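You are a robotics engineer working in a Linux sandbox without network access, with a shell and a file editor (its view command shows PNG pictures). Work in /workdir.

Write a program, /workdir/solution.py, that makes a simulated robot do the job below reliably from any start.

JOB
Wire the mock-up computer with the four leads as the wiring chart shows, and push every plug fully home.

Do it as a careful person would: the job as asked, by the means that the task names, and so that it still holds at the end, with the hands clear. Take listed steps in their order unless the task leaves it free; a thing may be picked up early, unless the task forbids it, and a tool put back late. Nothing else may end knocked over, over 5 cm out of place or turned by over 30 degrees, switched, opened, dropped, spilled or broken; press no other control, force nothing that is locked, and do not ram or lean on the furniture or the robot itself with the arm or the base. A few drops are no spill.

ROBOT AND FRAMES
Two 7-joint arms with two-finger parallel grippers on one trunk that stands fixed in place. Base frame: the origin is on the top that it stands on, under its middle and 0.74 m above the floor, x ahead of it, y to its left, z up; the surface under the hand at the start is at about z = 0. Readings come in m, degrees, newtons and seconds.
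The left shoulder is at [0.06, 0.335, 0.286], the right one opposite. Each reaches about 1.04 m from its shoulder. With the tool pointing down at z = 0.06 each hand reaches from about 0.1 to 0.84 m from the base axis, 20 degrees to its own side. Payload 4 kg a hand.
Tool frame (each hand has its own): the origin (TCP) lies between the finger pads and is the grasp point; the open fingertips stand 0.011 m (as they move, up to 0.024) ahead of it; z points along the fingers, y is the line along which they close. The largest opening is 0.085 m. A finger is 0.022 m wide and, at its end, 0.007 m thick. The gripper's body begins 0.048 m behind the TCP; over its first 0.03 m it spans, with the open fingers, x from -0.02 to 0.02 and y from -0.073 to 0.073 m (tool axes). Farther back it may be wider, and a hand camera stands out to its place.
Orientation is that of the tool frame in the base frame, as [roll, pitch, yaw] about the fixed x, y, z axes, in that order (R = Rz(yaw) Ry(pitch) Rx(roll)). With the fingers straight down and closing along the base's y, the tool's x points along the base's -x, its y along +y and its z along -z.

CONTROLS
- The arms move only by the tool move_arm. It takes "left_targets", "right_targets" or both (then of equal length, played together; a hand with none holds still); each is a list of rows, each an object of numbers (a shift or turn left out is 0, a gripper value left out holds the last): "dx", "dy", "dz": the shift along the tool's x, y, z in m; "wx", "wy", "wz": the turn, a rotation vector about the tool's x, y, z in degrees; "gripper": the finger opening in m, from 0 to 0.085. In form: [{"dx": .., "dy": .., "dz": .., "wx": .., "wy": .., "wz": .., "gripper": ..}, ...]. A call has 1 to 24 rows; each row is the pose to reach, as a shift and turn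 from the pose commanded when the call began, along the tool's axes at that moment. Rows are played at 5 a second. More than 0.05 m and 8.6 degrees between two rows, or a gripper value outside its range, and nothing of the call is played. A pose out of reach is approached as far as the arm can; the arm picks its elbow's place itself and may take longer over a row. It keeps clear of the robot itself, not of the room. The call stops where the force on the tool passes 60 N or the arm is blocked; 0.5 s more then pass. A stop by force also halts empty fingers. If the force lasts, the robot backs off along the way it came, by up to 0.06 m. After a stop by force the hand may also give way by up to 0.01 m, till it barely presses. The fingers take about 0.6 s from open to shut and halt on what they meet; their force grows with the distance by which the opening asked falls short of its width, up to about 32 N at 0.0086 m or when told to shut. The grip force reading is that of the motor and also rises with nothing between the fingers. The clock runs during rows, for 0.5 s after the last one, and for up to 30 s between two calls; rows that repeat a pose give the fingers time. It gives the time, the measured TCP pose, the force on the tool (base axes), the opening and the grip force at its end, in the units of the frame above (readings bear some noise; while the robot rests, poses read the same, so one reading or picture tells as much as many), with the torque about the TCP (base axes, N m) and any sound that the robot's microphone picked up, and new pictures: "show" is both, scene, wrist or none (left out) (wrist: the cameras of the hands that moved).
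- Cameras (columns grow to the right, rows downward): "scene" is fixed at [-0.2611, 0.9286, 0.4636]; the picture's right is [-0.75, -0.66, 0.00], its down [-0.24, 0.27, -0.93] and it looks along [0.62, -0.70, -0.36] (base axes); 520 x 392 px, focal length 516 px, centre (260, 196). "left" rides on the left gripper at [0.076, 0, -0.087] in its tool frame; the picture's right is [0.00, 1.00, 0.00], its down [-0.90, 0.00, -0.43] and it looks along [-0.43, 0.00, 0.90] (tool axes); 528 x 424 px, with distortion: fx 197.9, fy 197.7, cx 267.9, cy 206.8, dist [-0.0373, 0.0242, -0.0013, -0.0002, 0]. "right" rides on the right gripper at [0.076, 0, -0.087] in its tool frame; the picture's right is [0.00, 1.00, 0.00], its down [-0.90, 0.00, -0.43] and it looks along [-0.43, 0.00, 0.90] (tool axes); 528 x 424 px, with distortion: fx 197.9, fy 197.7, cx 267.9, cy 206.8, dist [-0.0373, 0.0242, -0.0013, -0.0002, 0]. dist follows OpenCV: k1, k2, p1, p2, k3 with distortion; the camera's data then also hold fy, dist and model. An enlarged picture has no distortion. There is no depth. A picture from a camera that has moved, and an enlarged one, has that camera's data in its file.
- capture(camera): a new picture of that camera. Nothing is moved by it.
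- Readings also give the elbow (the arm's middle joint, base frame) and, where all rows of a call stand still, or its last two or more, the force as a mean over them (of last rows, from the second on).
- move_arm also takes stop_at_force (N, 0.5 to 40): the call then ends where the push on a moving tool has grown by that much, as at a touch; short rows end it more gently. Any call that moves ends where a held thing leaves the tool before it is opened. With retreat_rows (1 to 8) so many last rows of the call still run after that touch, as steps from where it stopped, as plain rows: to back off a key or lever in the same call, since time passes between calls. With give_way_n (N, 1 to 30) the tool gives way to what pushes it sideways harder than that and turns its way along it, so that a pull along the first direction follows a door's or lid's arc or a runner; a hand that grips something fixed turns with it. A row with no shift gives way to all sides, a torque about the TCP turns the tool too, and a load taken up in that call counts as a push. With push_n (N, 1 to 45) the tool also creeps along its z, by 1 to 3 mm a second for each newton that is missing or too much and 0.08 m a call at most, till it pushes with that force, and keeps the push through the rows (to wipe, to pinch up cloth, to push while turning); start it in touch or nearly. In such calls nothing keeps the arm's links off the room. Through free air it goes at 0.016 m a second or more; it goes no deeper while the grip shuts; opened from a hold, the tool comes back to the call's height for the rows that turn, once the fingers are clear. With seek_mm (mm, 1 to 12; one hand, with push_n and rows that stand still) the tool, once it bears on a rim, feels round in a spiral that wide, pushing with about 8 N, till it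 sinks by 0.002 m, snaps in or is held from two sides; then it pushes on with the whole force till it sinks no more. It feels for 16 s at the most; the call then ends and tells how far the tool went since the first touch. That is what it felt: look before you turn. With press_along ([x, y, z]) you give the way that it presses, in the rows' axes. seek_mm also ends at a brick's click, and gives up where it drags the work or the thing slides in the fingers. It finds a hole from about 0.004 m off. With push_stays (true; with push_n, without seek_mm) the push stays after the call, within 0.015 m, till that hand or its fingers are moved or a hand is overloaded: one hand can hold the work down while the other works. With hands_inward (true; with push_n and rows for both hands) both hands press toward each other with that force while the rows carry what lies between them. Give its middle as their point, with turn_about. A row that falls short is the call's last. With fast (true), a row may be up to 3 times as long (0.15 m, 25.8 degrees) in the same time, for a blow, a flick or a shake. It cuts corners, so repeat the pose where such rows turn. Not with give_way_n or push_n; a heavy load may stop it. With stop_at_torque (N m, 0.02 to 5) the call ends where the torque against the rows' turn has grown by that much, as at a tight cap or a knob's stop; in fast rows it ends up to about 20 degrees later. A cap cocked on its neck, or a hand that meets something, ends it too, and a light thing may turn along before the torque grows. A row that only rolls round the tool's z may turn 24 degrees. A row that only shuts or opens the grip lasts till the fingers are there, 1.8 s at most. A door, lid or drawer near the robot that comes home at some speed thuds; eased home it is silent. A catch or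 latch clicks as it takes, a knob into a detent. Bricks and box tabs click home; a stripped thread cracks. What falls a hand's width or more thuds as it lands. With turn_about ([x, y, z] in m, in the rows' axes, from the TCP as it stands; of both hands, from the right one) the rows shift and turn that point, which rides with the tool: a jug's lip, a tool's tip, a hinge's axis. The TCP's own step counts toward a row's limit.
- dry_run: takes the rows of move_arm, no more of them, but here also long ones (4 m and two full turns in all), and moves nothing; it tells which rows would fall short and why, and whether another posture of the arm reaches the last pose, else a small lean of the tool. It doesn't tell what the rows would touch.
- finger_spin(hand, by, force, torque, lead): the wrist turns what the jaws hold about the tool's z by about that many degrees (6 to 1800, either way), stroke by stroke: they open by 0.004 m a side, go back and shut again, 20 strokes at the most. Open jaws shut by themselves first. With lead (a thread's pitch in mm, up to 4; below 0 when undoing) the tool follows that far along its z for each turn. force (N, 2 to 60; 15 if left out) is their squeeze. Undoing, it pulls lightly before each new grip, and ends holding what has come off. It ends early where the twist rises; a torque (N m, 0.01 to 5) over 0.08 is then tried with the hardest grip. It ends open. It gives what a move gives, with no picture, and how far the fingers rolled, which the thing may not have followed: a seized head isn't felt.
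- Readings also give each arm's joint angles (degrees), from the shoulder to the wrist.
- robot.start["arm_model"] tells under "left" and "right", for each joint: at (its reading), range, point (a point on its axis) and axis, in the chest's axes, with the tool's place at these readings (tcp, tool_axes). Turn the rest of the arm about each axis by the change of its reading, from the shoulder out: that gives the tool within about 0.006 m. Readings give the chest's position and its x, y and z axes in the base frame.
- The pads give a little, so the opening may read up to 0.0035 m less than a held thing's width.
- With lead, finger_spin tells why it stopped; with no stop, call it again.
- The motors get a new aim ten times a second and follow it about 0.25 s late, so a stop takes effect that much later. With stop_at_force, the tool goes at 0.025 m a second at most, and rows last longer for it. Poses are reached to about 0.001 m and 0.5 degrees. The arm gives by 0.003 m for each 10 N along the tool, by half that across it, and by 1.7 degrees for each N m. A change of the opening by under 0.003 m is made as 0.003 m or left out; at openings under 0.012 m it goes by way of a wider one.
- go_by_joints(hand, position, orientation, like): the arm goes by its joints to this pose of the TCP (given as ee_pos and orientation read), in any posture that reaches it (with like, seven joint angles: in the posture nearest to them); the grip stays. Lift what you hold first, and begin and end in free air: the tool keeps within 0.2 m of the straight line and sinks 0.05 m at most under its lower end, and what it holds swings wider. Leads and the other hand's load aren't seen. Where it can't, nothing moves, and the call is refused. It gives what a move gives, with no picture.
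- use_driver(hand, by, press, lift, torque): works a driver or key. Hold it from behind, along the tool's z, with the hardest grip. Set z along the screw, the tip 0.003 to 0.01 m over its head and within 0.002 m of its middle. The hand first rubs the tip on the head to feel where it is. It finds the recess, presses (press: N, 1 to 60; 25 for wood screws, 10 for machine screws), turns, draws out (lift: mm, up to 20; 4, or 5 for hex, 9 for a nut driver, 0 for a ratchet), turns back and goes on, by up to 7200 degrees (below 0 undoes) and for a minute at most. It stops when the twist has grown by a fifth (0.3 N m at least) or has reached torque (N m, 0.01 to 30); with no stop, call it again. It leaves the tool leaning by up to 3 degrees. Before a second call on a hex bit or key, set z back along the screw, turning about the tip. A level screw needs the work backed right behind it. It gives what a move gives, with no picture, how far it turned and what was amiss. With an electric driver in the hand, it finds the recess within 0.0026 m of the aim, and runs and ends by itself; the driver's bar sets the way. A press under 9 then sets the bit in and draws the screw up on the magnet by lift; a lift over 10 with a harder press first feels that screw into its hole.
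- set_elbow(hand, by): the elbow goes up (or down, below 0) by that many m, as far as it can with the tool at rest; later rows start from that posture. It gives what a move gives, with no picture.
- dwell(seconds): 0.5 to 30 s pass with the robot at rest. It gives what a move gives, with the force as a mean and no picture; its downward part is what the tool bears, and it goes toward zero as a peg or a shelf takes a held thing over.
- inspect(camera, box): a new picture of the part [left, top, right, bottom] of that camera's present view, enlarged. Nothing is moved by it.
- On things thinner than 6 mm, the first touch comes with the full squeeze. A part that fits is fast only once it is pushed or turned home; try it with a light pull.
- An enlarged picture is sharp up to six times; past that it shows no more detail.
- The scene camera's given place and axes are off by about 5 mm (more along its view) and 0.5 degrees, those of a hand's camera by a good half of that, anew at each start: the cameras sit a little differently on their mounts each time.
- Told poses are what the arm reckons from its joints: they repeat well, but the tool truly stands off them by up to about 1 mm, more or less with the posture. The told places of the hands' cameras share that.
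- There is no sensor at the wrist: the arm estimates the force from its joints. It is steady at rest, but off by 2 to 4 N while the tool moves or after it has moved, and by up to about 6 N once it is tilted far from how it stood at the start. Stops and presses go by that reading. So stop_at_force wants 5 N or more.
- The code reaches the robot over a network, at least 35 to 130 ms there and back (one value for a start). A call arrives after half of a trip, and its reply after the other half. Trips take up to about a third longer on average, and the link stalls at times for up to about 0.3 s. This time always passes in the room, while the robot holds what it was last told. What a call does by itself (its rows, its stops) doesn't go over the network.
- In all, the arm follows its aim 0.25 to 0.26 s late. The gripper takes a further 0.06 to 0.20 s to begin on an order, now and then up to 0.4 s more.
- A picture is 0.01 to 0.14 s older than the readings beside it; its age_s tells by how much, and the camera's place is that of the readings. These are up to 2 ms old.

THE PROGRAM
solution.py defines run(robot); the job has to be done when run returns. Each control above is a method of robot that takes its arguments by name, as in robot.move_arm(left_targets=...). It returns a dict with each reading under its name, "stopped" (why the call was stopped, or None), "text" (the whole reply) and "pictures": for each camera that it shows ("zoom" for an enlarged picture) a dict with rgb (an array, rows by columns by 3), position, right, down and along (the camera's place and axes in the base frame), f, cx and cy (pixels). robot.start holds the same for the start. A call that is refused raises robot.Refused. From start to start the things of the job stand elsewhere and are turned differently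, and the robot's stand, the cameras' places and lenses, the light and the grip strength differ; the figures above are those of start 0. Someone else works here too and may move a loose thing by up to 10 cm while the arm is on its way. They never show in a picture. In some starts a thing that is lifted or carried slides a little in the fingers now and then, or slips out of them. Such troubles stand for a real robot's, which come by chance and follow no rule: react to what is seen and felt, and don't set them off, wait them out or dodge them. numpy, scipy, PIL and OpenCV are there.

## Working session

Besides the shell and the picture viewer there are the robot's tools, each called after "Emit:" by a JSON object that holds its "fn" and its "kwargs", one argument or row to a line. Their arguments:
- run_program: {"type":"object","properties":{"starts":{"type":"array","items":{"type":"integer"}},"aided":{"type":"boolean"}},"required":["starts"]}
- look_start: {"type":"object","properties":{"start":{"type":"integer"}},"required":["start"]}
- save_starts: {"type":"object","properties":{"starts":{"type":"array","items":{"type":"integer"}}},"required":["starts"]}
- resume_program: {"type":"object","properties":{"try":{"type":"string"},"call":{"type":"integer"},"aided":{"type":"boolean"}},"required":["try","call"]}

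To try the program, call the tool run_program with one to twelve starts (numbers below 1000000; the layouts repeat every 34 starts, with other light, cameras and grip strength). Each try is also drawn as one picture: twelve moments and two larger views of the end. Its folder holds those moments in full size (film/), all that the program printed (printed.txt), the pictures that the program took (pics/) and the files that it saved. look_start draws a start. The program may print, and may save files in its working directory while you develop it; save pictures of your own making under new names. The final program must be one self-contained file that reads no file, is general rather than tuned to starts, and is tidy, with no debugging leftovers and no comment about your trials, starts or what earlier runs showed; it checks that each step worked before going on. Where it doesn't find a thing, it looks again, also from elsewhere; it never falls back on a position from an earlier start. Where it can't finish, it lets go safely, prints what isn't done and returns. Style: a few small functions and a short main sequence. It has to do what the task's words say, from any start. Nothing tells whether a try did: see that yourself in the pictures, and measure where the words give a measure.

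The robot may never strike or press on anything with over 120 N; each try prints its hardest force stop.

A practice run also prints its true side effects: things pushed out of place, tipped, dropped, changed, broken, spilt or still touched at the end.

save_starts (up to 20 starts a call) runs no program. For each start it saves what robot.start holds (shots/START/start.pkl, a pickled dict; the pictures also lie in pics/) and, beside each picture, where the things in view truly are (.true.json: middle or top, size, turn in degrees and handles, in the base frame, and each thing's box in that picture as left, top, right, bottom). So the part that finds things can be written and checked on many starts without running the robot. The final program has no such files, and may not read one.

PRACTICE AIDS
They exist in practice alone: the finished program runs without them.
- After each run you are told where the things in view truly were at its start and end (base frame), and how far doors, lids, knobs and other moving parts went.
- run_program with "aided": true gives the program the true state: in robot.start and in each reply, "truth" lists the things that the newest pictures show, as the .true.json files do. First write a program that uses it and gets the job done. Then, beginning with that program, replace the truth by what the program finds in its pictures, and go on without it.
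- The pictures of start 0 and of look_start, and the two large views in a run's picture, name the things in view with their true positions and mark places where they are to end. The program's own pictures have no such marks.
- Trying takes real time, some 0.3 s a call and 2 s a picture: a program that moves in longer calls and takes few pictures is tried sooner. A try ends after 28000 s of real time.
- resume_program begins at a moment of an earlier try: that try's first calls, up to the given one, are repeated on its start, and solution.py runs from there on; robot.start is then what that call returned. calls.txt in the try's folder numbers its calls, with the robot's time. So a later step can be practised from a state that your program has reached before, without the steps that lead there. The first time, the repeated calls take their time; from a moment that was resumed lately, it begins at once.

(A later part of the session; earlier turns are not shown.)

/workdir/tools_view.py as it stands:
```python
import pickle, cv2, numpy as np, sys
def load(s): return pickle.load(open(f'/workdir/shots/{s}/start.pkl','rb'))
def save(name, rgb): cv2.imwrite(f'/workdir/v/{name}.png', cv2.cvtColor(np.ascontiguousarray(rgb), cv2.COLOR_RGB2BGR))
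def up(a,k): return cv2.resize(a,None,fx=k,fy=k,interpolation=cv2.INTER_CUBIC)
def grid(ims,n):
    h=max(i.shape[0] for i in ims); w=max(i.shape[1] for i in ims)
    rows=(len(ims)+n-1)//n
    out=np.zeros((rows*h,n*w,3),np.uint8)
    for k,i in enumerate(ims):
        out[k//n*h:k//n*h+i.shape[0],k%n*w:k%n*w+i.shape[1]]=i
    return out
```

View /workdir/v/a.png

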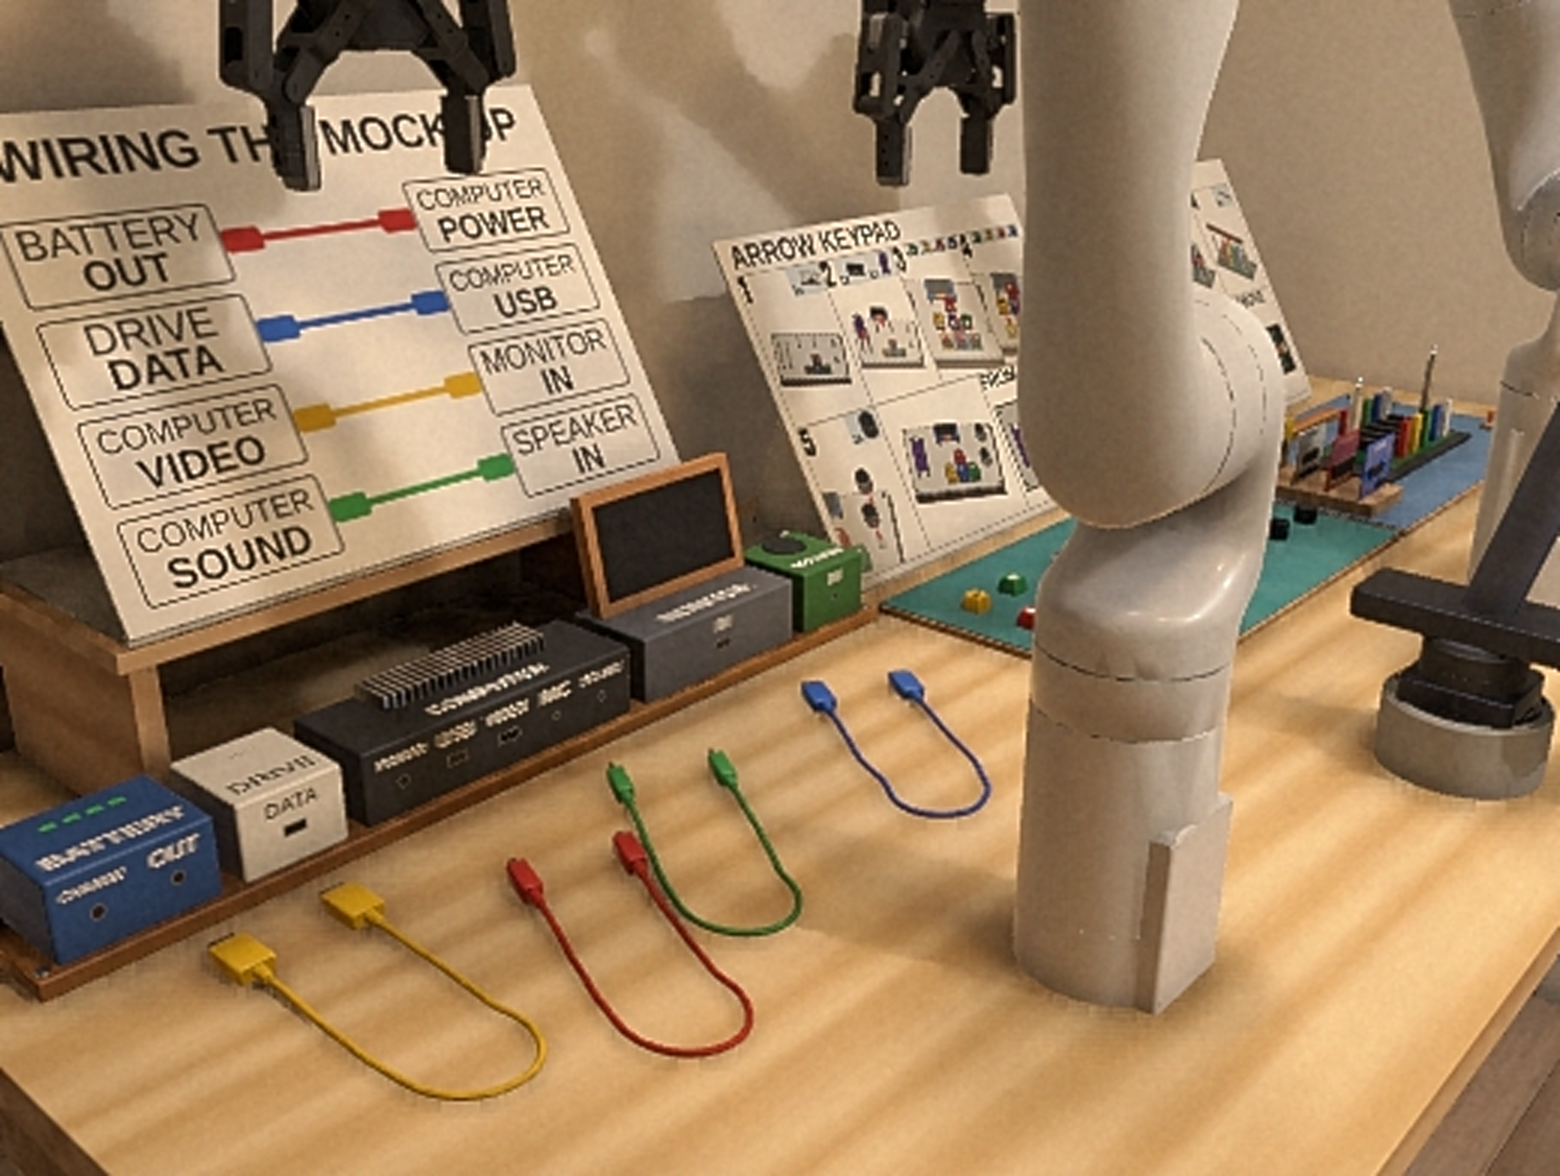

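View /workdir/v/b.png

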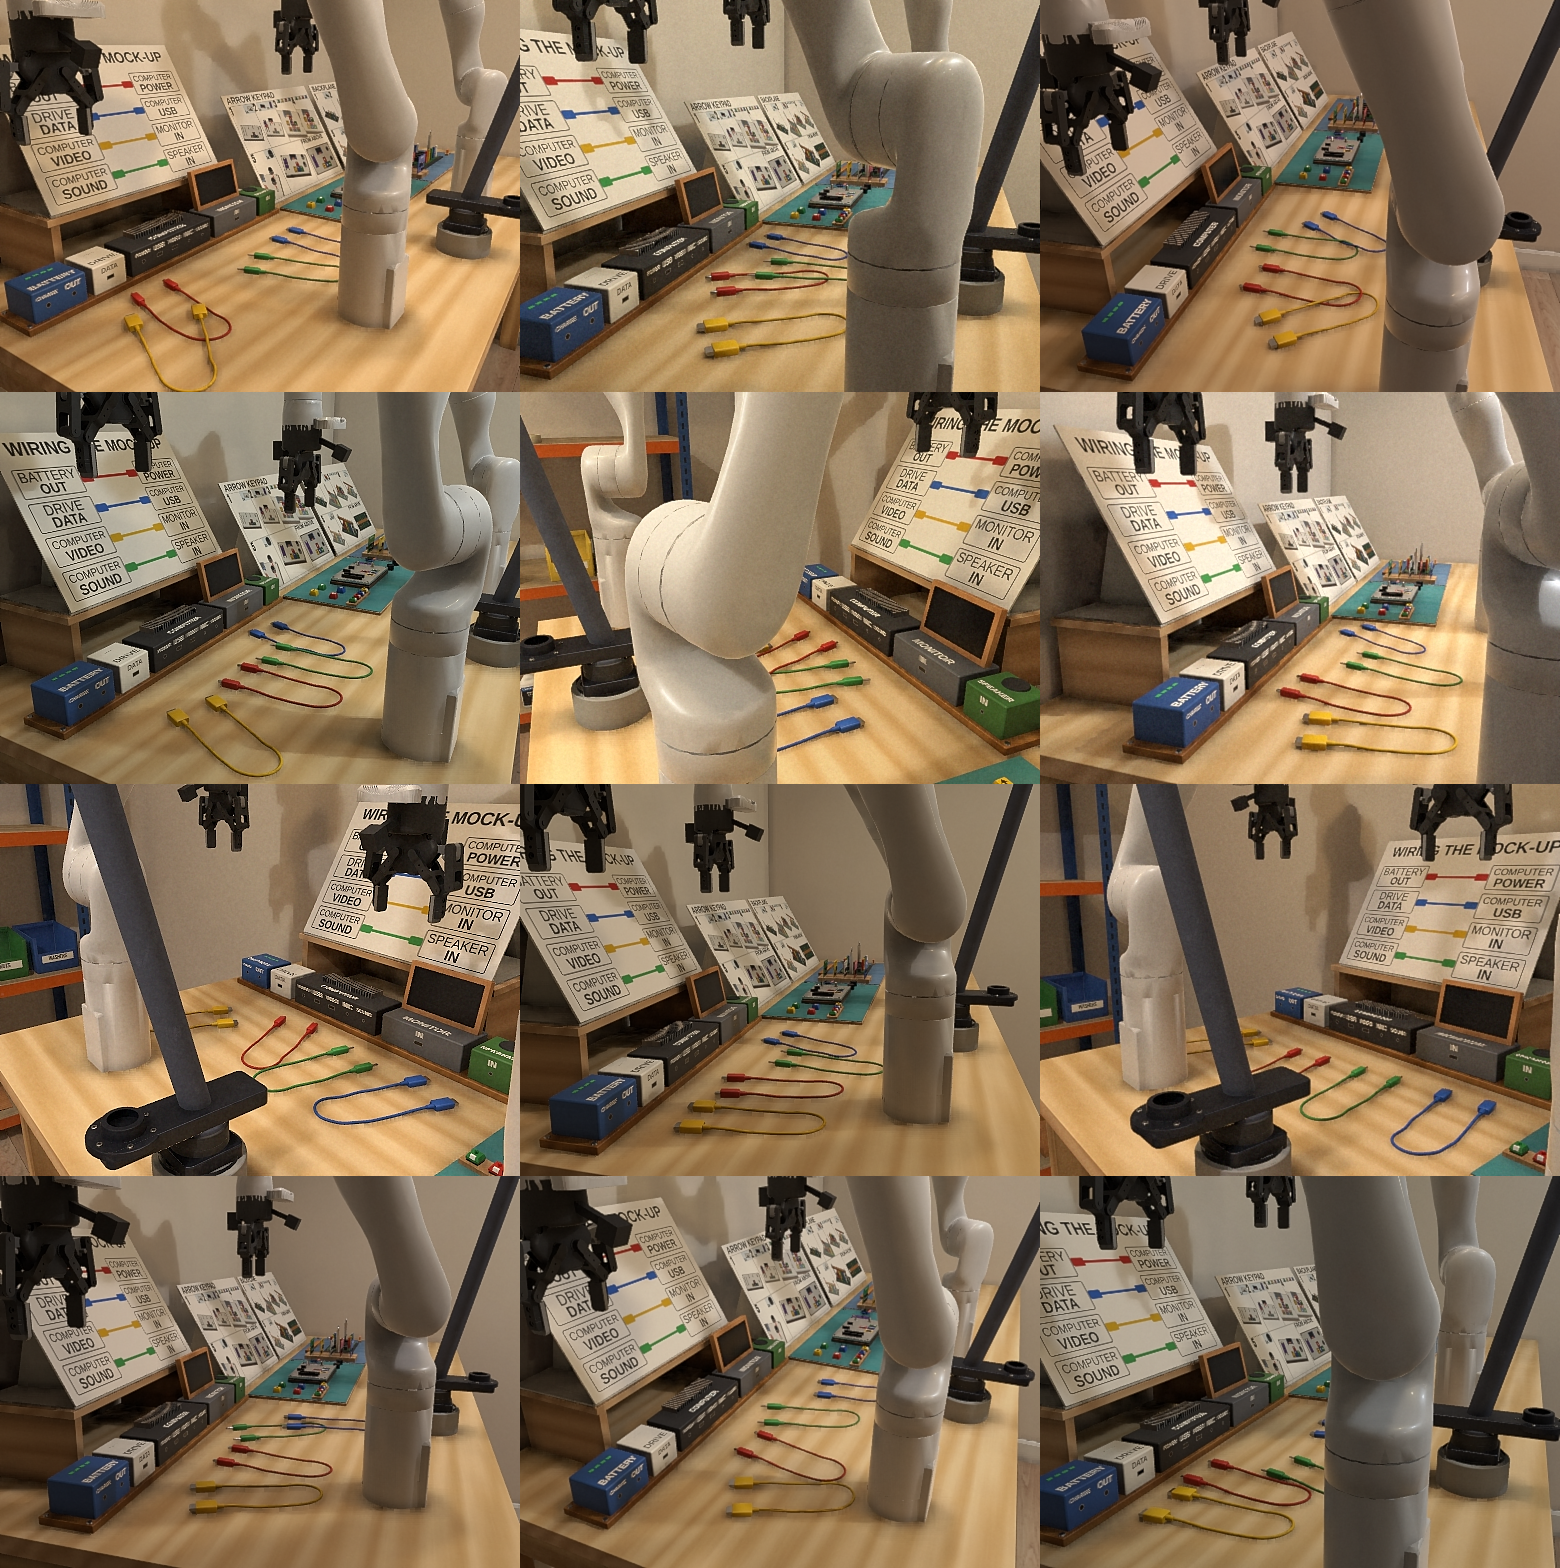

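View /workdir/v/c.png

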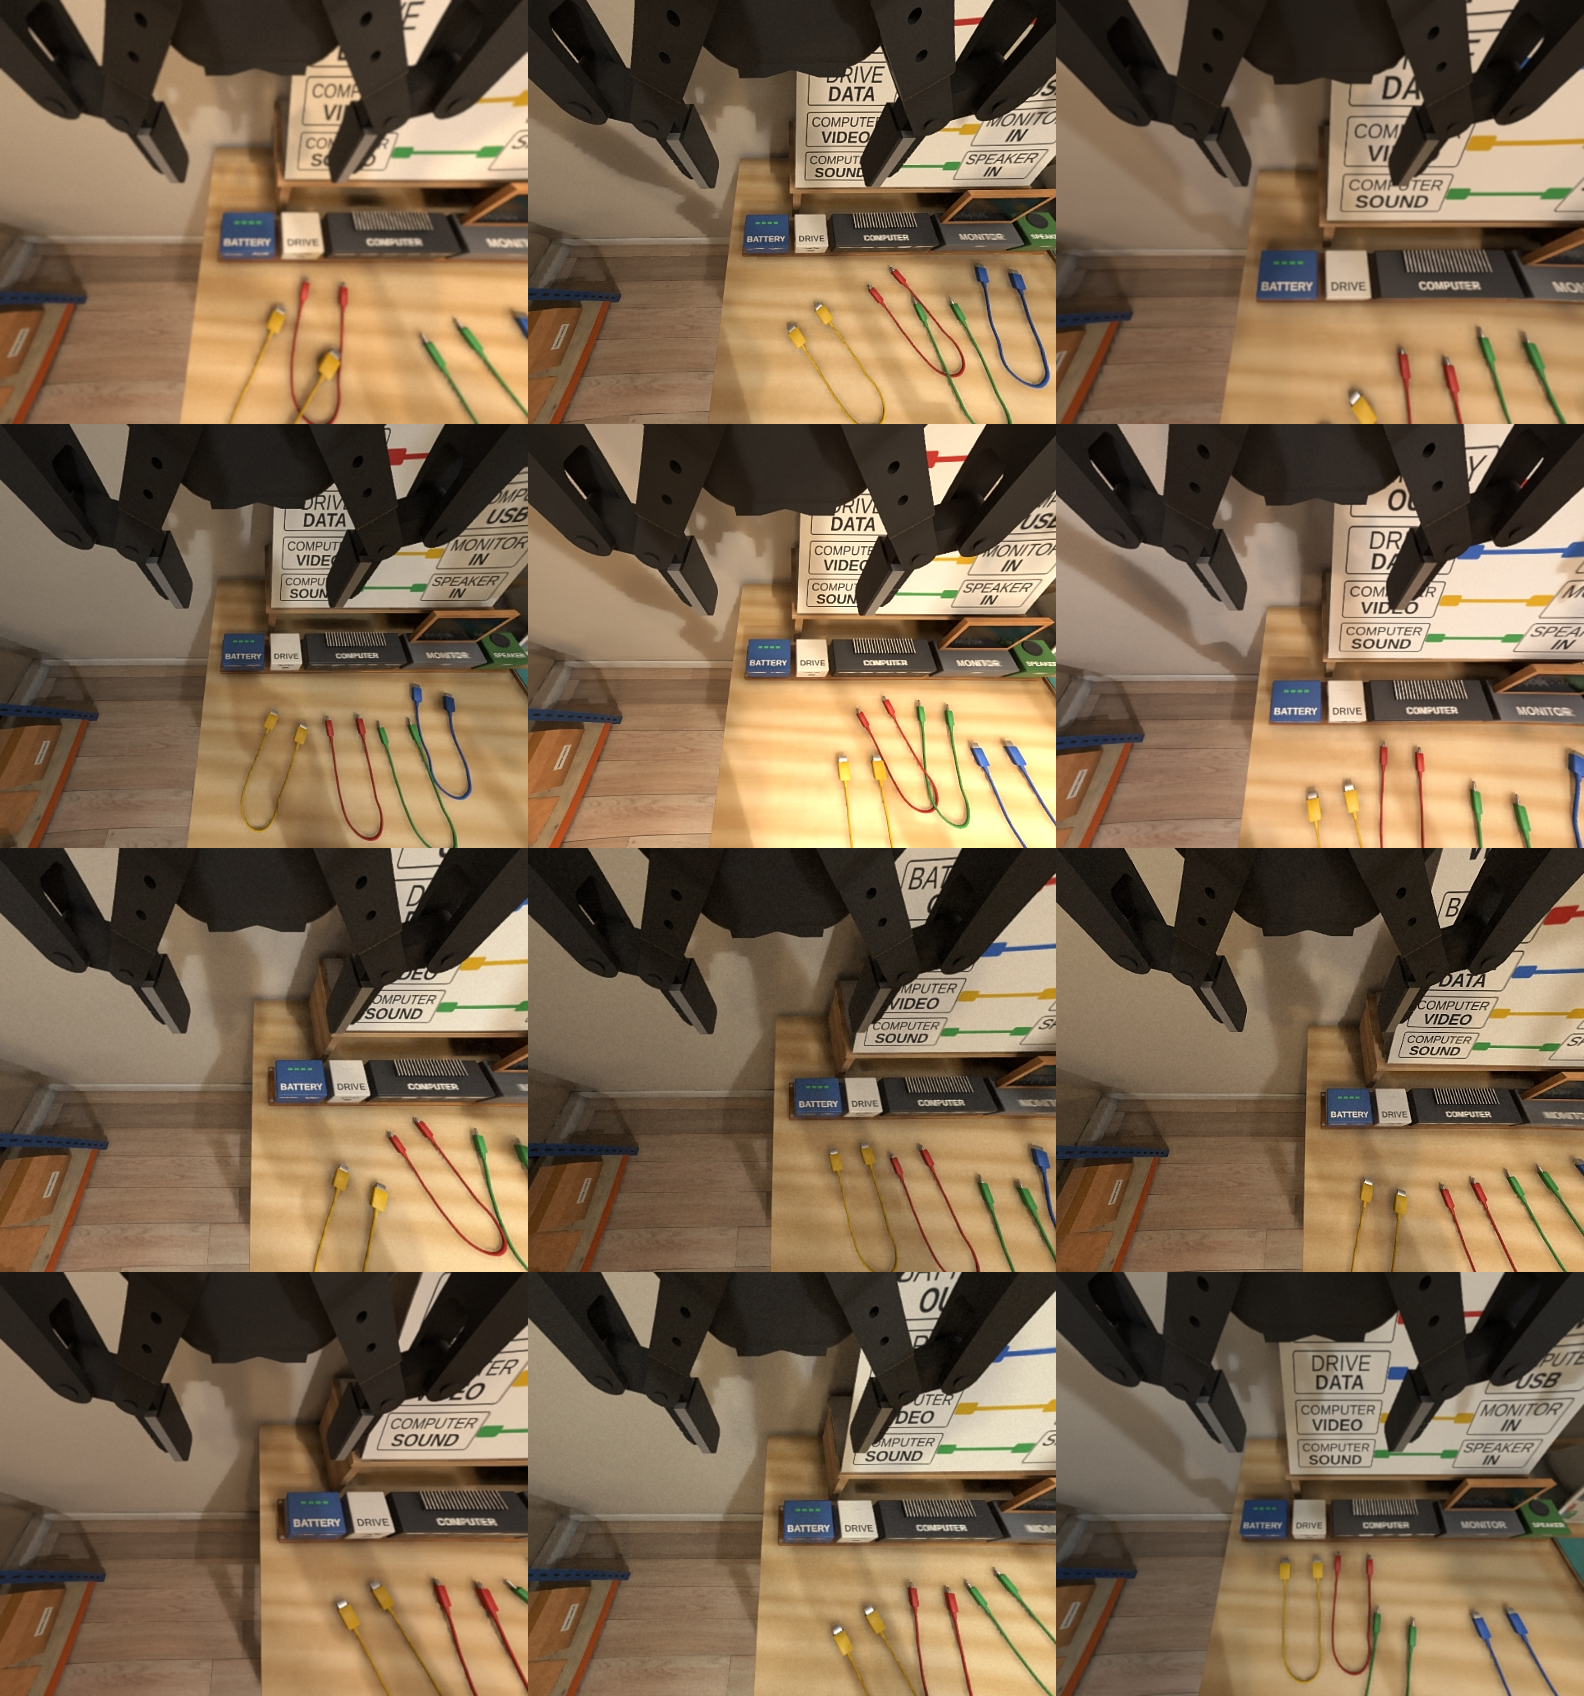

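```bash
cd /workdir; cat > tr.py <<'E'
import json,glob
def truth(s):
    out={}
    for f in glob.glob(f'/workdir/shots/{s}/pics/*.true.json'):
        for t in json.load(open(f))['things']:
            out[(t['name'],tuple(t['centre']))]=t
    return list(out.values())
if __name__=='__main__':
  from tools_view import *
  for s in range(17):
    T=truth(s); S=load(s)
    print(s,S['left_ee_pos'],S['right_ee_pos'],[ (t['centre'],t['yaw']) for t in T if 'chart' in t['name']], 'chest',S['chest position'], 'sh', S['arm_model']['left']['point'][1])
    for c in ['yellow','red','green','blue']:
        print('    ',c,[(t['centre'],t['yaw'],t['tilt']) for t in T if 'plug' in t['name'] and c in t['name']])
    names=set(t['name'] for t in T)
  print(names)
E
python3 tr.py
```

```text
0 [0.3929, 0.4886, 0.378] [0.3684, 0.0739, 0.3462] [([0.598, 0.385, 0.255], -90.0)] chest [-0.0, 0.0, 0.2857] sh [0.0599, 0.3354, 0.0]
     yellow [([0.371, 0.626, 0.006], -90.0, 90), ([0.371, 0.562, 0.006], -90.0, 90)]
     red [([0.322, 0.488, 0.006], -110.0, 90), ([0.301, 0.431, 0.006], -116.0, 90)]
     green [([0.366, 0.378, 0.006], -120.0, 90), ([0.333, 0.323, 0.006], -120.0, 90)]
     blue [([0.354, 0.204, 0.005], -121.0, 90), ([0.321, 0.149, 0.005], -121.0, 90)]
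1 [0.4149, 0.5814, 0.2759] [0.3762, 0.0098, 0.3384] [([0.598, 0.335, 0.255], -90.0)] chest [-0.0001, -0.0, 0.2858] sh [0.0582, 0.3351, 0.0]
     yellow [([0.322, 0.556, 0.006], -116.0, 90), ([0.264, 0.48, 0.006], -131.0, 88)]
     red [([0.368, 0.506, 0.006], -107.0, 90), ([0.359, 0.441, 0.006], -102.0, 90)]
     green [([0.282, 0.321, 0.006], -71.0, 90), ([0.303, 0.26, 0.006], -71.0, 90)]
     blue [([0.317, 0.17, 0.005], -91.0, 90), ([0.316, 0.106, 0.005], -91.0, 90)]
2 [0.3811, 0.257, 0.3416] [0.3655, -0.0917, 0.3749] [([0.598, 0.035, 0.255], -90.0)] chest [0.0001, 0.0001, 0.2858] sh [0.0644, 0.327, 0.0]
     yellow [([0.265, 0.243, 0.006], -55.0, 90), ([0.302, 0.191, 0.006], -55.0, 90)]
     red [([0.335, 0.086, 0.006], -58.0, 90), ([0.37, 0.032, 0.006], -57.0, 90)]
     green [([0.306, 0.007, 0.006], -78.0, 90), ([0.305, -0.065, 0.006], -77.0, 90)]
     blue [([0.372, -0.142, 0.005], -101.0, 90), ([0.359, -0.205, 0.005], -101.0, 90)]
3 [0.4793, 0.2564, 0.2718] [0.441, -0.1271, 0.3376] [([0.598, 0.035, 0.255], -90.0)] chest [0.0, 0.0, 0.2858] sh [0.059, 0.3353, 0.0]
     yellow [([0.245, 0.239, 0.006], -52.0, 90), ([0.281, 0.195, 0.006], -52.0, 88)]
     red [([0.331, 0.131, 0.006], -92.0, 90), ([0.318, 0.067, 0.006], -93.0, 90)]
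     green [([0.355, 0.003, 0.006], -92.0, 90), ([0.35, -0.06, 0.006], -94.0, 90)]
     blue [([0.284, -0.104, 0.005], -121.0, 90), ([0.257, -0.158, 0.005], -121.0, 90)]
4 [0.4193, 0.4665, 0.3519] [0.3751, 0.0259, 0.2511] [] chest [0.0002, -0.0001, 0.2857] sh [0.0624, 0.3348, 0.0]
     yellow [([0.364, 0.446, 0.006], -114.0, 90), ([0.338, 0.387, 0.006], -114.0, 90)]
     red [([0.351, 0.328, 0.006], -88.0, 90), ([0.354, 0.264, 0.006], -88.0, 90)]
     green [([0.338, 0.223, 0.006], -85.0, 90), ([0.344, 0.159, 0.006], -85.0, 90)]
     blue [([0.416, 0.127, 0.005], -108.0, 90), ([0.396, 0.066, 0.005], -108.0, 90)]
5 [0.3766, 0.2637, 0.3461] [0.4516, -0.0852, 0.3425] [([0.598, 0.035, 0.255], -90.0)] chest [0.0, -0.0001, 0.2856] sh [0.065, 0.3279, 0.0]
     yellow [([0.246, 0.159, 0.006], -89.0, 90), ([0.247, 0.095, 0.006], -89.0, 90)]
     red [([0.334, 0.11, 0.006], -67.0, 90), ([0.358, 0.052, 0.006], -72.0, 90)]
     green [([0.347, -0.012, 0.006], -98.0, 90), ([0.339, -0.068, 0.006], -102.0, 90)]
     blue [([0.269, -0.1, 0.005], -86.0, 90), ([0.274, -0.163, 0.005], -86.0, 90)]
6 [0.4746, 0.2649, 0.3317] [0.4454, -0.113, 0.3039] [([0.595, 0.037, 0.255], -90.0)] chest [0.0001, -0.0001, 0.2858] sh [0.0574, 0.3347, 0.0]
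     yellow [([0.287, 0.27, 0.006], -80.0, 90), ([0.299, 0.207, 0.006], -80.0, 90)]
     red [([0.364, 0.144, 0.006], -99.0, 90), ([0.354, 0.081, 0.006], -99.0, 90)]
     green [([0.301, 0.0, 0.006], -104.0, 90), ([0.286, -0.062, 0.006], -104.0, 90)]
     blue [([0.355, -0.186, 0.005], -123.0, 90), ([0.321, -0.24, 0.005], -123.0, 90)]
7 [0.3981, 0.5256, 0.303] [0.3739, 0.0422, 0.2511] [([0.598, 0.185, 0.255], -90.0)] chest [-0.0001, 0.0002, 0.2858] sh [0.0591, 0.3353, 0.0]
     yellow [([0.289, 0.387, 0.006], -116.0, 90), ([0.26, 0.33, 0.006], -116.0, 90)]
     red [([0.344, 0.274, 0.006], -66.0, 90), ([0.37, 0.215, 0.006], -66.0, 90)]
     green [([0.348, 0.125, 0.006], -103.0, 90), ([0.334, 0.063, 0.006], -103.0, 90)]
     blue [([0.362, -0.01, 0.005], -110.0, 90), ([0.34, -0.07, 0.005], -110.0, 90)]
8 [0.4219, 0.5601, 0.3389] [0.4526, 0.0818, 0.309] [([0.598, 0.235, 0.255], -90.0)] chest [-0.0, -0.0, 0.2858] sh [0.0588, 0.3352, 0.0]
     yellow [([0.336, 0.467, 0.006], -81.0, 90), ([0.346, 0.404, 0.006], -81.0, 90)]
     red [([0.328, 0.352, 0.006], -77.0, 90), ([0.341, 0.289, 0.006], -77.0, 90)]
     green [([0.288, 0.202, 0.006], -94.0, 90), ([0.283, 0.139, 0.006], -94.0, 90)]
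     blue [([0.343, 0.079, 0.005], -110.0, 90), ([0.321, 0.019, 0.005], -110.0, 90)]
9 [0.4371, 0.5194, 0.359] [0.3763, 0.0154, 0.3481] [([0.6, 0.176, 0.255], -91.0)] chest [0.0001, -0.0002, 0.2858] sh [0.0597, 0.3354, 0.0]
     yellow [([0.299, 0.42, 0.006], -107.0, 90), ([0.28, 0.359, 0.006], -107.0, 90)]
     red [([0.289, 0.268, 0.006], -80.0, 90), ([0.3, 0.205, 0.006], -80.0, 90)]
     green [([0.314, 0.133, 0.006], -80.0, 90), ([0.325, 0.07, 0.006], -80.0, 90)]
     blue [([0.339, -0.009, 0.005], -79.0, 90), ([0.352, -0.072, 0.005], -79.0, 90)]
10 [0.4271, 0.5894, 0.2711] [0.3761, 0.0031, 0.3052] [([0.598, 0.235, 0.255], -90.0)] chest [0.0001, 0.0001, 0.2858] sh [0.0579, 0.335, 0.0]
     yellow [([0.304, 0.456, 0.006], -67.0, 90), ([0.329, 0.397, 0.006], -67.0, 90)]
     red [([0.332, 0.302, 0.006], -93.0, 90), ([0.328, 0.238, 0.006], -93.0, 90)]
     green [([0.335, 0.18, 0.006], -58.0, 90), ([0.369, 0.126, 0.006], -58.0, 90)]
     blue [([0.265, 0.088, 0.006], -77.0, 88), ([0.277, 0.025, 0.005], -78.0, 90)]
11 [0.4309, 0.5386, 0.3109] [0.3752, 0.0275, 0.2967] [([0.601, 0.243, 0.255], -89.0)] chest [0.0001, 0.0, 0.2859] sh [0.0596, 0.3354, 0.0]
     yellow [([0.262, 0.448, 0.006], -64.0, 90), ([0.289, 0.39, 0.006], -64.0, 90)]
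     red [([0.326, 0.316, 0.006], -97.0, 90), ([0.318, 0.252, 0.006], -97.0, 90)]
     green [([0.33, 0.204, 0.006], -70.0, 90), ([0.352, 0.144, 0.006], -70.0, 90)]
     blue [([0.274, 0.052, 0.005], -78.0, 90), ([0.287, -0.01, 0.005], -78.0, 90)]
12 [0.414, 0.1998, 0.3446] [0.3624, -0.1017, 0.3755] [([0.598, 0.035, 0.255], -90.0)] chest [-0.0001, -0.0, 0.2859] sh [0.059, 0.3353, 0.0]
     yellow [([0.358, 0.261, 0.006], -88.0, 90), ([0.36, 0.197, 0.006], -88.0, 90)]
     red [([0.373, 0.157, 0.006], -96.0, 90), ([0.365, 0.093, 0.006], -96.0, 90)]
     green [([0.273, 0.091, 0.006], -103.0, 90), ([0.254, 0.031, 0.006], -108.0, 90)]
     blue [([0.264, -0.094, 0.005], -83.0, 90), ([0.272, -0.158, 0.005], -83.0, 90)]
13 [0.4928, 0.3641, 0.3473] [0.3643, -0.0941, 0.374] [([0.598, 0.035, 0.255], -90.0)] chest [0.0002, 0.0001, 0.2859] sh [0.063, 0.3344, 0.0]
     yellow [([0.346, 0.317, 0.006], -89.0, 90), ([0.341, 0.251, 0.006], -95.0, 88)]
     red [([0.365, 0.199, 0.006], -120.0, 90), ([0.333, 0.144, 0.006], -119.0, 90)]
     green [([0.366, -0.008, 0.006], -94.0, 90), ([0.361, -0.072, 0.006], -94.0, 90)]
     blue [([0.282, -0.138, 0.005], -102.0, 90), ([0.269, -0.201, 0.005], -102.0, 90)]
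14 [0.4126, 0.472, 0.2767] [0.4529, 0.0776, 0.2915] [([0.648, 0.185, 0.255], -90.0)] chest [0.0001, -0.0, 0.2858] sh [0.0612, 0.3352, 0.0]
     yellow [([0.384, 0.406, 0.006], -96.0, 90), ([0.377, 0.342, 0.006], -96.0, 90)]
     red [([0.368, 0.278, 0.006], -83.0, 90), ([0.377, 0.214, 0.006], -83.0, 90)]
     green [([0.381, 0.172, 0.006], -72.0, 90), ([0.402, 0.112, 0.006], -70.0, 90)]
     blue [([0.334, 0.049, 0.005], -73.0, 90), ([0.357, 0.003, 0.005], -76.0, 90)]
15 [0.4404, 0.5904, 0.2841] [0.3725, 0.0478, 0.2513] [([0.548, 0.335, 0.255], -90.0)] chest [-0.0, 0.0, 0.2859] sh [0.0583, 0.3351, 0.0]
     yellow [([0.248, 0.547, 0.006], -112.0, 90), ([0.223, 0.488, 0.006], -112.0, 90)]
     red [([0.31, 0.444, 0.006], -81.0, 90), ([0.319, 0.381, 0.006], -81.0, 90)]
     green [([0.311, 0.273, 0.006], -86.0, 90), ([0.308, 0.209, 0.006], -87.0, 88)]
     blue [([0.318, 0.155, 0.005], -125.0, 90), ([0.283, 0.103, 0.005], -128.0, 90)]
16 [0.4102, 0.2074, 0.3534] [0.4527, -0.0821, 0.2956] [([0.599, 0.042, 0.255], -89.0)] chest [0.0, -0.0, 0.2857] sh [0.0573, 0.3346, 0.0]
     yellow [([0.336, 0.306, 0.006], -112.0, 90), ([0.313, 0.247, 0.006], -112.0, 90)]
     red [([0.29, 0.148, 0.006], -81.0, 90), ([0.3, 0.085, 0.006], -81.0, 90)]
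     green [([0.29, 0.033, 0.006], -101.0, 90), ([0.278, -0.03, 0.006], -101.0, 90)]
     blue [([0.357, -0.135, 0.005], -125.0, 90), ([0.32, -0.187, 0.005], -125.0, 90)]
{'yellow video lead', 'green key switch', 'red power plug', 'green audio plug', 'yellow video plug', 'green audio lead', 'yellow keycap', 'blue usb plug', 'wiring chart', 'red keycap', 'blue usb lead', 'red power lead'}
```

Emit:
{"fn": "save_starts", "kwargs": {
  "starts": [17,18,19,20,21,22,23,24,25,26,27,28,29,30,31,32,33]
}}

```text
shots/17: start.pkl, pics/000_scene.true.json, pics/000_right.true.json, pics/000_left.true.json
shots/18: start.pkl, pics/000_scene.true.json, pics/000_right.true.json, pics/000_left.true.json
shots/19: start.pkl, pics/000_scene.true.json, pics/000_right.true.json, pics/000_left.true.json
shots/20: start.pkl, pics/000_scene.true.json, pics/000_right.true.json, pics/000_left.true.json
shots/21: start.pkl, pics/000_scene.true.json, pics/000_right.true.json, pics/000_left.true.json
shots/22: start.pkl, pics/000_scene.true.json, pics/000_right.true.json, pics/000_left.true.json
shots/23: start.pkl, pics/000_scene.true.json, pics/000_right.true.json, pics/000_left.true.json
shots/24: start.pkl, pics/000_scene.true.json, pics/000_right.true.json, pics/000_left.true.json
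shots/25: start.pkl, pics/000_scene.true.json, pics/000_right.true.json, pics/000_left.true.json
shots/26: start.pkl, pics/000_scene.true.json, pics/000_right.true.json, pics/000_left.true.json
shots/27: start.pkl, pics/000_scene.true.json, pics/000_right.true.json, pics/000_left.true.json
shots/28: start.pkl, pics/000_scene.true.json, pics/000_right.true.json, pics/000_left.true.json
shots/29: start.pkl, pics/000_scene.true.json, pics/000_right.true.json, pics/000_left.true.json
shots/30: start.pkl, pics/000_scene.true.json, pics/000_right.true.json, pics/000_left.true.json
shots/31: start.pkl, pics/000_scene.true.json, pics/000_right.true.json, pics/000_left.true.json
shots/32: start.pkl, pics/000_scene.true.json, pics/000_right.true.json, pics/000_left.true.json
shots/33: start.pkl, pics/000_scene.true.json, pics/000_right.true.json, pics/000_left.true.json
```

```bash
cd /workdir; cat > solution.py <<'E'
import numpy as np, pickle
from scipy.spatial.transform import Rotation as Rot

def pose(r, hand):
    return np.array(r[hand+'_ee_pos']), Rot.from_euler('xyz', r[hand+'_orientation'], degrees=True)

def down(yaw=0., lean=0.):
    return Rot.from_euler('z', yaw, degrees=True)*Rot.from_euler('y', 180-lean, degrees=True)

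class Arm:
    def __init__(s, robot, hand):
        s.robot, s.hand = robot, hand
        s.p, s.R = pose(robot.start, hand)
    def go(s, p, R, grip=None, show=None, **kw):
        p = np.array(p, float)
        d = s.R.inv().apply(p-s.p); w = (s.R.inv()*R).as_rotvec(degrees=True)
        n = int(max(1, np.ceil(np.linalg.norm(d)/0.035), np.ceil(np.linalg.norm(w)/7)))
        rows = [dict(zip(('dx','dy','dz','wx','wy','wz'), map(float, np.r_[d, w]*(i+1)/n))) for i in range(n)]
        rows.append(dict(rows[-1]))
        if grip is not None:
            for r in rows: r['gripper'] = grip
        if show: kw['show'] = show
        r = s.robot.move_arm(**{s.hand+'_targets': rows}, **kw)
        s.p, s.R = p, R
        q, Q = pose(r, s.hand)
        print('go', p.round(4), 'err', ((q-p)*1000).round(1), (R.inv()*Q).as_rotvec(degrees=True).round(2), r['stopped'], r['time'], r[s.hand+'_ft_force'])
        return r

def proj(c, P):
    d = np.array(P)-c['position']
    z = d@c['along']
    return np.array([c['cx']+c['f']*(d@c['right'])/z, c['cy']+c['f']*(d@c['down'])/z])

def run(robot):
    log = []
    T = robot.start['truth']
    ch = np.array([t['centre'] for t in T if 'chart' in t['name']][0])
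    L = Arm(robot, 'left')
    def zoom(r, P, w, tag):
        c = r['pictures']['left']
        u, v = proj(c, P)
        z = robot.inspect(camera='left', box=[int(u-w), int(v-w*.8), int(u+w), int(v+w*.8)])
        log.append((tag, z))
        return z
    r = L.go([ch[0]-.28, ch[1], .25], down(), show='wrist'); log.append(('top', r))
    print(r['text'])
    for k, y in enumerate([.24, .12, .02, -.1, -.22]):
        r = L.go([ch[0]-.23, ch[1]+y, .09], down(0, 40), show='wrist'); log.append(('front%d'%k, r))
        z = zoom(r, [ch[0]-.16, ch[1]+y, .035], 70, 'fz%d'%k)
    print(z['text'], {k: (v if k != 'rgb' else v.shape) for k, v in z['pictures']['zoom'].items()})
    L.go(L.p+[0, 0, .03], down())
    for t in T:
        if 'plug' in t['name']:
            P = np.array(t['centre'])
            r = L.go(P+[0, 0, .06], down(t['yaw']+90), show='wrist'); log.append((t['name'], r))
            zoom(r, P, 44, t['name']+' z')
    pickle.dump(log, open('log.pkl', 'wb'))
E
python3 - <<'E'
import sys; sys.path.insert(0,'/workdir')
from tr import truth
from tools_view import *
for s in range(17,34):
    T=truth(s); S=load(s)
    P=np.array([t['centre'] for t in T if 'plug' in t['name']])
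    print(s,S['left_ee_pos'],S['right_ee_pos'],[ (t['centre'],t['yaw']) for t in T if 'chart' in t['name']], len(P), P.min(0), P.max(0), [t['yaw'] for t in T if 'plug' in t['name']], set(t['tilt'] for t in T if 'plug' in t['name']))
E
```

```text
17 [0.4882, 0.2386, 0.3109] [0.4463, -0.1107, 0.3023] [([0.598, 0.035, 0.255], -90.0)] 8 [ 0.261 -0.214  0.005] [0.37  0.233 0.006] [-79.0, -79.0, -69.0, -69.0, -107.0, -107.0, -63.0, -63.0] {90}
18 [0.3852, 0.2506, 0.3626] [0.4421, -0.1256, 0.2712] [([0.598, 0.035, 0.255], -90.0)] 8 [ 0.24  -0.168  0.005] [0.369 0.275 0.006] [-113.0, -113.0, -69.0, -69.0, -110.0, -110.0, -107.0, -107.0] {90}
19 [0.4137, 0.2004, 0.2926] [0.4541, -0.0721, 0.3587] [([0.598, 0.045, 0.255], -90.0)] 8 [ 0.242 -0.103  0.005] [0.353 0.289 0.006] [-119.0, -119.0, -59.0, -59.0, -109.0, -109.0, -82.0, -82.0] {90, 87}
20 [0.4752, 0.2653, 0.3114] [0.3647, -0.0924, 0.3358] [([0.598, 0.035, 0.255], -90.0)] 8 [ 0.277 -0.208  0.005] [0.36  0.288 0.006] [-96.0, -96.0, -117.0, -117.0, -74.0, -74.0, -84.0, -84.0] {90}
21 [0.3655, 0.4562, 0.3507] [0.3763, 0.0095, 0.3124] [([0.598, 0.285, 0.255], -90.0)] 8 [0.257 0.143 0.005] [0.368 0.536 0.006] [-117.0, -117.0, -100.0, -100.0, -128.0, -127.0, -90.0, -90.0] {90, 92}
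22 [0.4439, 0.3133, 0.306] [0.4538, -0.0727, 0.3806] [([0.598, 0.035, 0.255], -90.0)] 8 [ 0.273 -0.175  0.005] [0.358 0.278 0.006] [-55.0, -53.0, -125.0, -123.0, -93.0, -93.0, -72.0, -72.0] {88, 90}
23 [0.4545, 0.2975, 0.2975] [0.4429, -0.1251, 0.2898] [([0.598, 0.035, 0.255], -90.0)] 8 [ 0.254 -0.171  0.005] [0.355 0.287 0.006] [-66.0, -66.0, -81.0, -85.0, -79.0, -79.0, -92.0, -92.0] {90}
24 [0.4365, 0.3244, 0.3056] [0.3603, -0.1078, 0.3643] [([0.598, 0.035, 0.255], -90.0)] 8 [ 0.254 -0.152  0.005] [0.365 0.234 0.006] [-53.0, -53.0, -88.0, -88.0, -91.0, -91.0, -71.0, -71.0] {90}
25 [0.4144, 0.4594, 0.3194] [0.3763, 0.0096, 0.2854] [([0.548, 0.185, 0.255], -90.0)] 8 [ 0.223 -0.001  0.005] [0.302 0.411 0.006] [-71.0, -71.0, -77.0, -77.0, -90.0, -90.0, -70.0, -70.0] {90}
26 [0.3995, 0.2277, 0.2913] [0.4364, -0.1429, 0.2834] [([0.598, 0.035, 0.255], -90.0)] 8 [ 0.257 -0.189  0.005] [0.353 0.236 0.006] [-89.0, -94.0, -97.0, -104.0, -84.0, -84.0, -84.0, -84.0] {90}
27 [0.4664, 0.6041, 0.2978] [0.3742, 0.041, 0.3274] [([0.598, 0.285, 0.255], -90.0)] 8 [0.279 0.043 0.005] [0.36  0.496 0.006] [-93.0, -93.0, -91.0, -91.0, -62.0, -62.0, -54.0, -54.0] {90}
28 [0.4077, 0.2121, 0.2868] [0.4369, -0.1449, 0.2956] [([0.598, 0.035, 0.255], -90.0)] 8 [ 0.259 -0.152  0.005] [0.364 0.26  0.006] [-119.0, -119.0, -87.0, -87.0, -103.0, -103.0, -75.0, -75.0] {90}
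29 [0.4508, 0.3033, 0.3171] [0.4503, -0.0924, 0.2884] [([0.594, 0.039, 0.255], -90.0)] 8 [ 0.283 -0.189  0.005] [0.368 0.269 0.006] [-117.0, -117.0, -101.0, -101.0, -82.0, -82.0, -76.0, -76.0] {90}
30 [0.4028, 0.2214, 0.3586] [0.4531, -0.0754, 0.2974] [([0.598, 0.035, 0.255], -90.0)] 8 [ 0.297 -0.175  0.005] [0.37  0.251 0.006] [-99.0, -99.0, -83.0, -83.0, -61.0, -66.0, -105.0, -108.0] {90}
31 [0.3256, 0.1888, 0.3777] [0.3654, -0.0892, 0.3572] [([0.598, 0.035, 0.255], -90.0)] 8 [ 0.296 -0.215  0.005] [0.371 0.255 0.006] [-85.0, -85.0, -76.0, -76.0, -79.0, -81.0, -112.0, -113.0] {90}
32 [0.4814, 0.5813, 0.2798] [0.3743, 0.0384, 0.3114] [([0.598, 0.285, 0.255], -90.0)] 8 [0.303 0.047 0.005] [0.356 0.492 0.006] [-110.0, -110.0, -74.0, -74.0, -103.0, -103.0, -91.0, -91.0] {90}
33 [0.3342, 0.1726, 0.3703] [0.3689, -0.0735, 0.3799] [([0.601, 0.025, 0.255], -90.0)] 8 [ 0.279 -0.194  0.005] [0.367 0.241 0.006] [-76.0, -76.0, -63.0, -66.0, -122.0, -122.0, -68.0, -68.0] {90}
```

Emit:
{"fn": "run_program", "kwargs": {
  "starts": [0],
  "aided": true
}}

```text
start 0: the program crashed; ended at 10 s after 9 calls; force stops 0; side effects: none; picture: runs/004_start0/film.png
truly, at the start (base frame, m): yellow video lead middle [0.269, 0.594, 0.003]; yellow video plug middle [0.371, 0.626, 0.006], turned -90.0 degrees; yellow video plug middle [0.371, 0.562, 0.006], turned -90.0 degrees; red power lead middle [0.216, 0.496, 0.003]; red power plug middle [0.322, 0.488, 0.006], turned -110.0 degrees; red power plug middle [0.301, 0.431, 0.006], turned -116.0 degrees; green audio lead middle [0.259, 0.402, 0.003]; green audio plug middle [0.366, 0.378, 0.006], turned -120.0 degrees; green audio plug middle [0.333, 0.323, 0.006], turned -120.0 degrees; blue usb lead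 middle [0.251, 0.23, 0.003]; blue usb plug middle [0.354, 0.204, 0.005], turned -121.0 degrees; blue usb plug middle [0.321, 0.149, 0.005], turned -121.0 degrees; wiring chart middle [0.598, 0.385, 0.255], turned -90.0 degrees; yellow keycap middle [0.36, 0.01, 0.016], turned -90.0 degrees; red keycap middle [0.31, 0.01, 0.016], turned -90.0 degrees; green key switch middle [0.255, 0.032, 0.019], turned -90.0 degrees
truly, at the end (base frame, m): yellow video lead middle [0.269, 0.594, 0.003]; yellow video plug middle [0.371, 0.626, 0.006], turned -90.0 degrees; yellow video plug middle [0.371, 0.562, 0.006], turned -90.0 degrees; red power lead middle [0.216, 0.496, 0.003]; red power plug middle [0.322, 0.488, 0.006], turned -110.0 degrees; red power plug middle [0.301, 0.431, 0.006], turned -116.0 degrees; green audio lead middle [0.259, 0.402, 0.003]; green audio plug middle [0.366, 0.378, 0.006], turned -120.0 degrees; green audio plug middle [0.333, 0.323, 0.006], turned -120.0 degrees; blue usb lead middle [0.251, 0.23, 0.003]; blue usb plug middle [0.354, 0.204, 0.005], turned -121.0 degrees; blue usb plug middle [0.321, 0.149, 0.005], turned -121.0 degrees; wiring chart middle [0.598, 0.385, 0.255], turned -90.0 degrees; yellow keycap middle [0.36, 0.01, 0.016], turned -90.0 degrees; red keycap middle [0.31, 0.01, 0.016], turned -90.0 degrees; green key switch middle [0.255, 0.032, 0.019], turned -90.0 degrees
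go [0.318 0.385 0.25 ] err [-0.5  0.3 -0.1] [-0.  0. -0.] None 2.0 [0.0, 1.2, 0.3]
time: 2.0
left_ee_pos: [0.3175, 0.3853, 0.2499]
left_orientation: [180.0, 0.0, -180.0]
left_ft_force: [0.0, 1.2, 0.3]
left_wrist_torque: [-0.24, 0.11, 0.07]
left_gripper_width: 0.0852
left_grasp_force: 0.0
left_joint angles: [8.1, -2.7, 19.7, 120.4, 1.1, 62.2, -168.9]
left_elbow: [0.0439, 0.338, 0.706]
right_ee_pos: [0.3684, 0.0738, 0.3463]
right_orientation: [-180.0, 0.0, 180.0]
right_ft_force: [-0.1, 0.0, 0.0]
right_wrist_torque: [-0.01, -0.01, 0.0]
right_gripper_width: 0.0852
right_grasp_force: 0.0
right_joint angles: [53.1, 27.4, 1.2, 63.3, -0.6, 89.3, 128.0]
right_elbow: [0.18, -0.178, 0.659]
left joints allow a turn about the tool's z of: [340.0, 0.0]
chest position: [-0.0, 0.0, 0.2857]
chest axes: [[1.0, 0.0, 0.0], [0.0, 1.0, 0.0], [0.0, 0.0, 1.0]]
go [0.368 0.625 0.09 ] err [-0.5  0.6 -0.4] [ 0.1 -0.1  0. ] None 5.9 [-0.2, 2.2, 2.0]
go [0.368 0.505 0.09 ] err [-0.4 36.4  0.4] [0.06 0.   0.08] None 7.6 [0.5, 1.5, 0.2]
go [0.368 0.405 0.09 ] err [-1.00e-01  1.33e+02  7.00e-01] [0.1 0.  0. ] None 8.8 [1.9, -0.2, 0.8]
go [0.368 0.285 0.09 ] err [  0.3 251.1   0.7] [ 0.1 -0.1  0. ] None 10.2 [1.0, 1.0, 1.4]
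Traceback (most recent call last):
  File "solution.py", line 49, in run
    z = zoom(r, [ch[0]-.16, ch[1]+y, .035], 70, 'fz%d'%k)
  File "solution.py", line 42, in zoom
    z = robot.inspect(camera='left', box=[int(u-w), int(v-w*.8), int(u+w), int(v+w*.8)])
Refused: -51 is not a number from 0 to 528
```

```bash
cd /workdir; ls -R runs/004_start0 | head -50; cat runs/004_start0/calls.txt; cat runs/004_start0/pics/*zoom.json | head -c 1500; python3 -c "
from tools_view import *
import glob
fs=sorted(glob.glob('runs/004_start0/pics/*.png'))
ims=[cv2.imread(f)[::-1,::-1,::-1] for f in fs if not '000' in f]
print([(f,cv2.imread(f).shape) for f in fs])
save('a',grid(ims[:6],3))
"
```

```text
runs/004_start0:
calls.txt
film
film.png
pics
printed.txt
solution.py

runs/004_start0/film:
00_0s.png
01_0s.png
02_0s.png
03_6s.png
04_6s.png
05_6s.png
06_6s.png
07_6s.png
08_6s.png
09_10s.png
10_10s.png
11_10s.png

runs/004_start0/pics:
000_left.json
000_left.png
000_right.json
000_right.png
000_scene.json
000_scene.png
001_left.json
001_left.png
002_left.json
002_left.png
004_zoom.json
004_zoom.png
005_left.json
005_left.png
006_zoom.json
006_zoom.png
007_left.json
007_left.png
008_zoom.json
008_zoom.png
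009_left.json
009_left.png
1 2.0 s move_arm
2 5.9 s move_arm
3 6.0 s inspect
4 7.6 s move_arm
5 7.7 s inspect
6 8.8 s move_arm
7 8.9 s inspect
8 10.2 s move_arm
{"position": [0.2526, 0.6249, 0.1065], "right": [0.001, 1.0, -0.0015], "down": [0.4126, 0.0009, 0.9109], "along": [0.9109, -0.0015, -0.4126], "f": 740.2, "cx": 263.4, "cy": 169.6, "age_s": 0.036}{"position": [0.253, 0.5408, 0.1071], "right": [0.0006, 1.0, -0.0005], "down": [0.413, 0.0002, 0.9107], "along": [0.9107, -0.0008, -0.413], "f": 738.9, "cx": 399.8, "cy": 173.1, "age_s": 0.019}{"position": [0.2528, 0.5378, 0.1076], "right": [0.0013, 1.0, -0.0018], "down": [0.4126, 0.0012, 0.9109], "along": [0.9109, -0.0019, -0.4126], "f": 734.9, "cx": 758.4, "cy": 177.1, "age_s": 0.028}[('runs/004_start0/pics/000_left.png', (424, 528, 3)), ('runs/004_start0/pics/000_right.png', (424, 528, 3)), ('runs/004_start0/pics/000_scene.png', (392, 520, 3)), ('runs/004_start0/pics/001_left.png', (424, 528, 3)), ('runs/004_start0/pics/002_left.png', (424, 528, 3)), ('runs/004_start0/pics/004_zoom.png', (425, 528, 3)), ('runs/004_start0/pics/005_left.png', (424, 528, 3)), ('runs/004_start0/pics/006_zoom.png', (425, 528, 3)), ('runs/004_start0/pics/007_left.png', (424, 528, 3)), ('runs/004_start0/pics/008_zoom.png', (425, 528, 3)), ('runs/004_start0/pics/009_left.png', (424, 528, 3))]
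```

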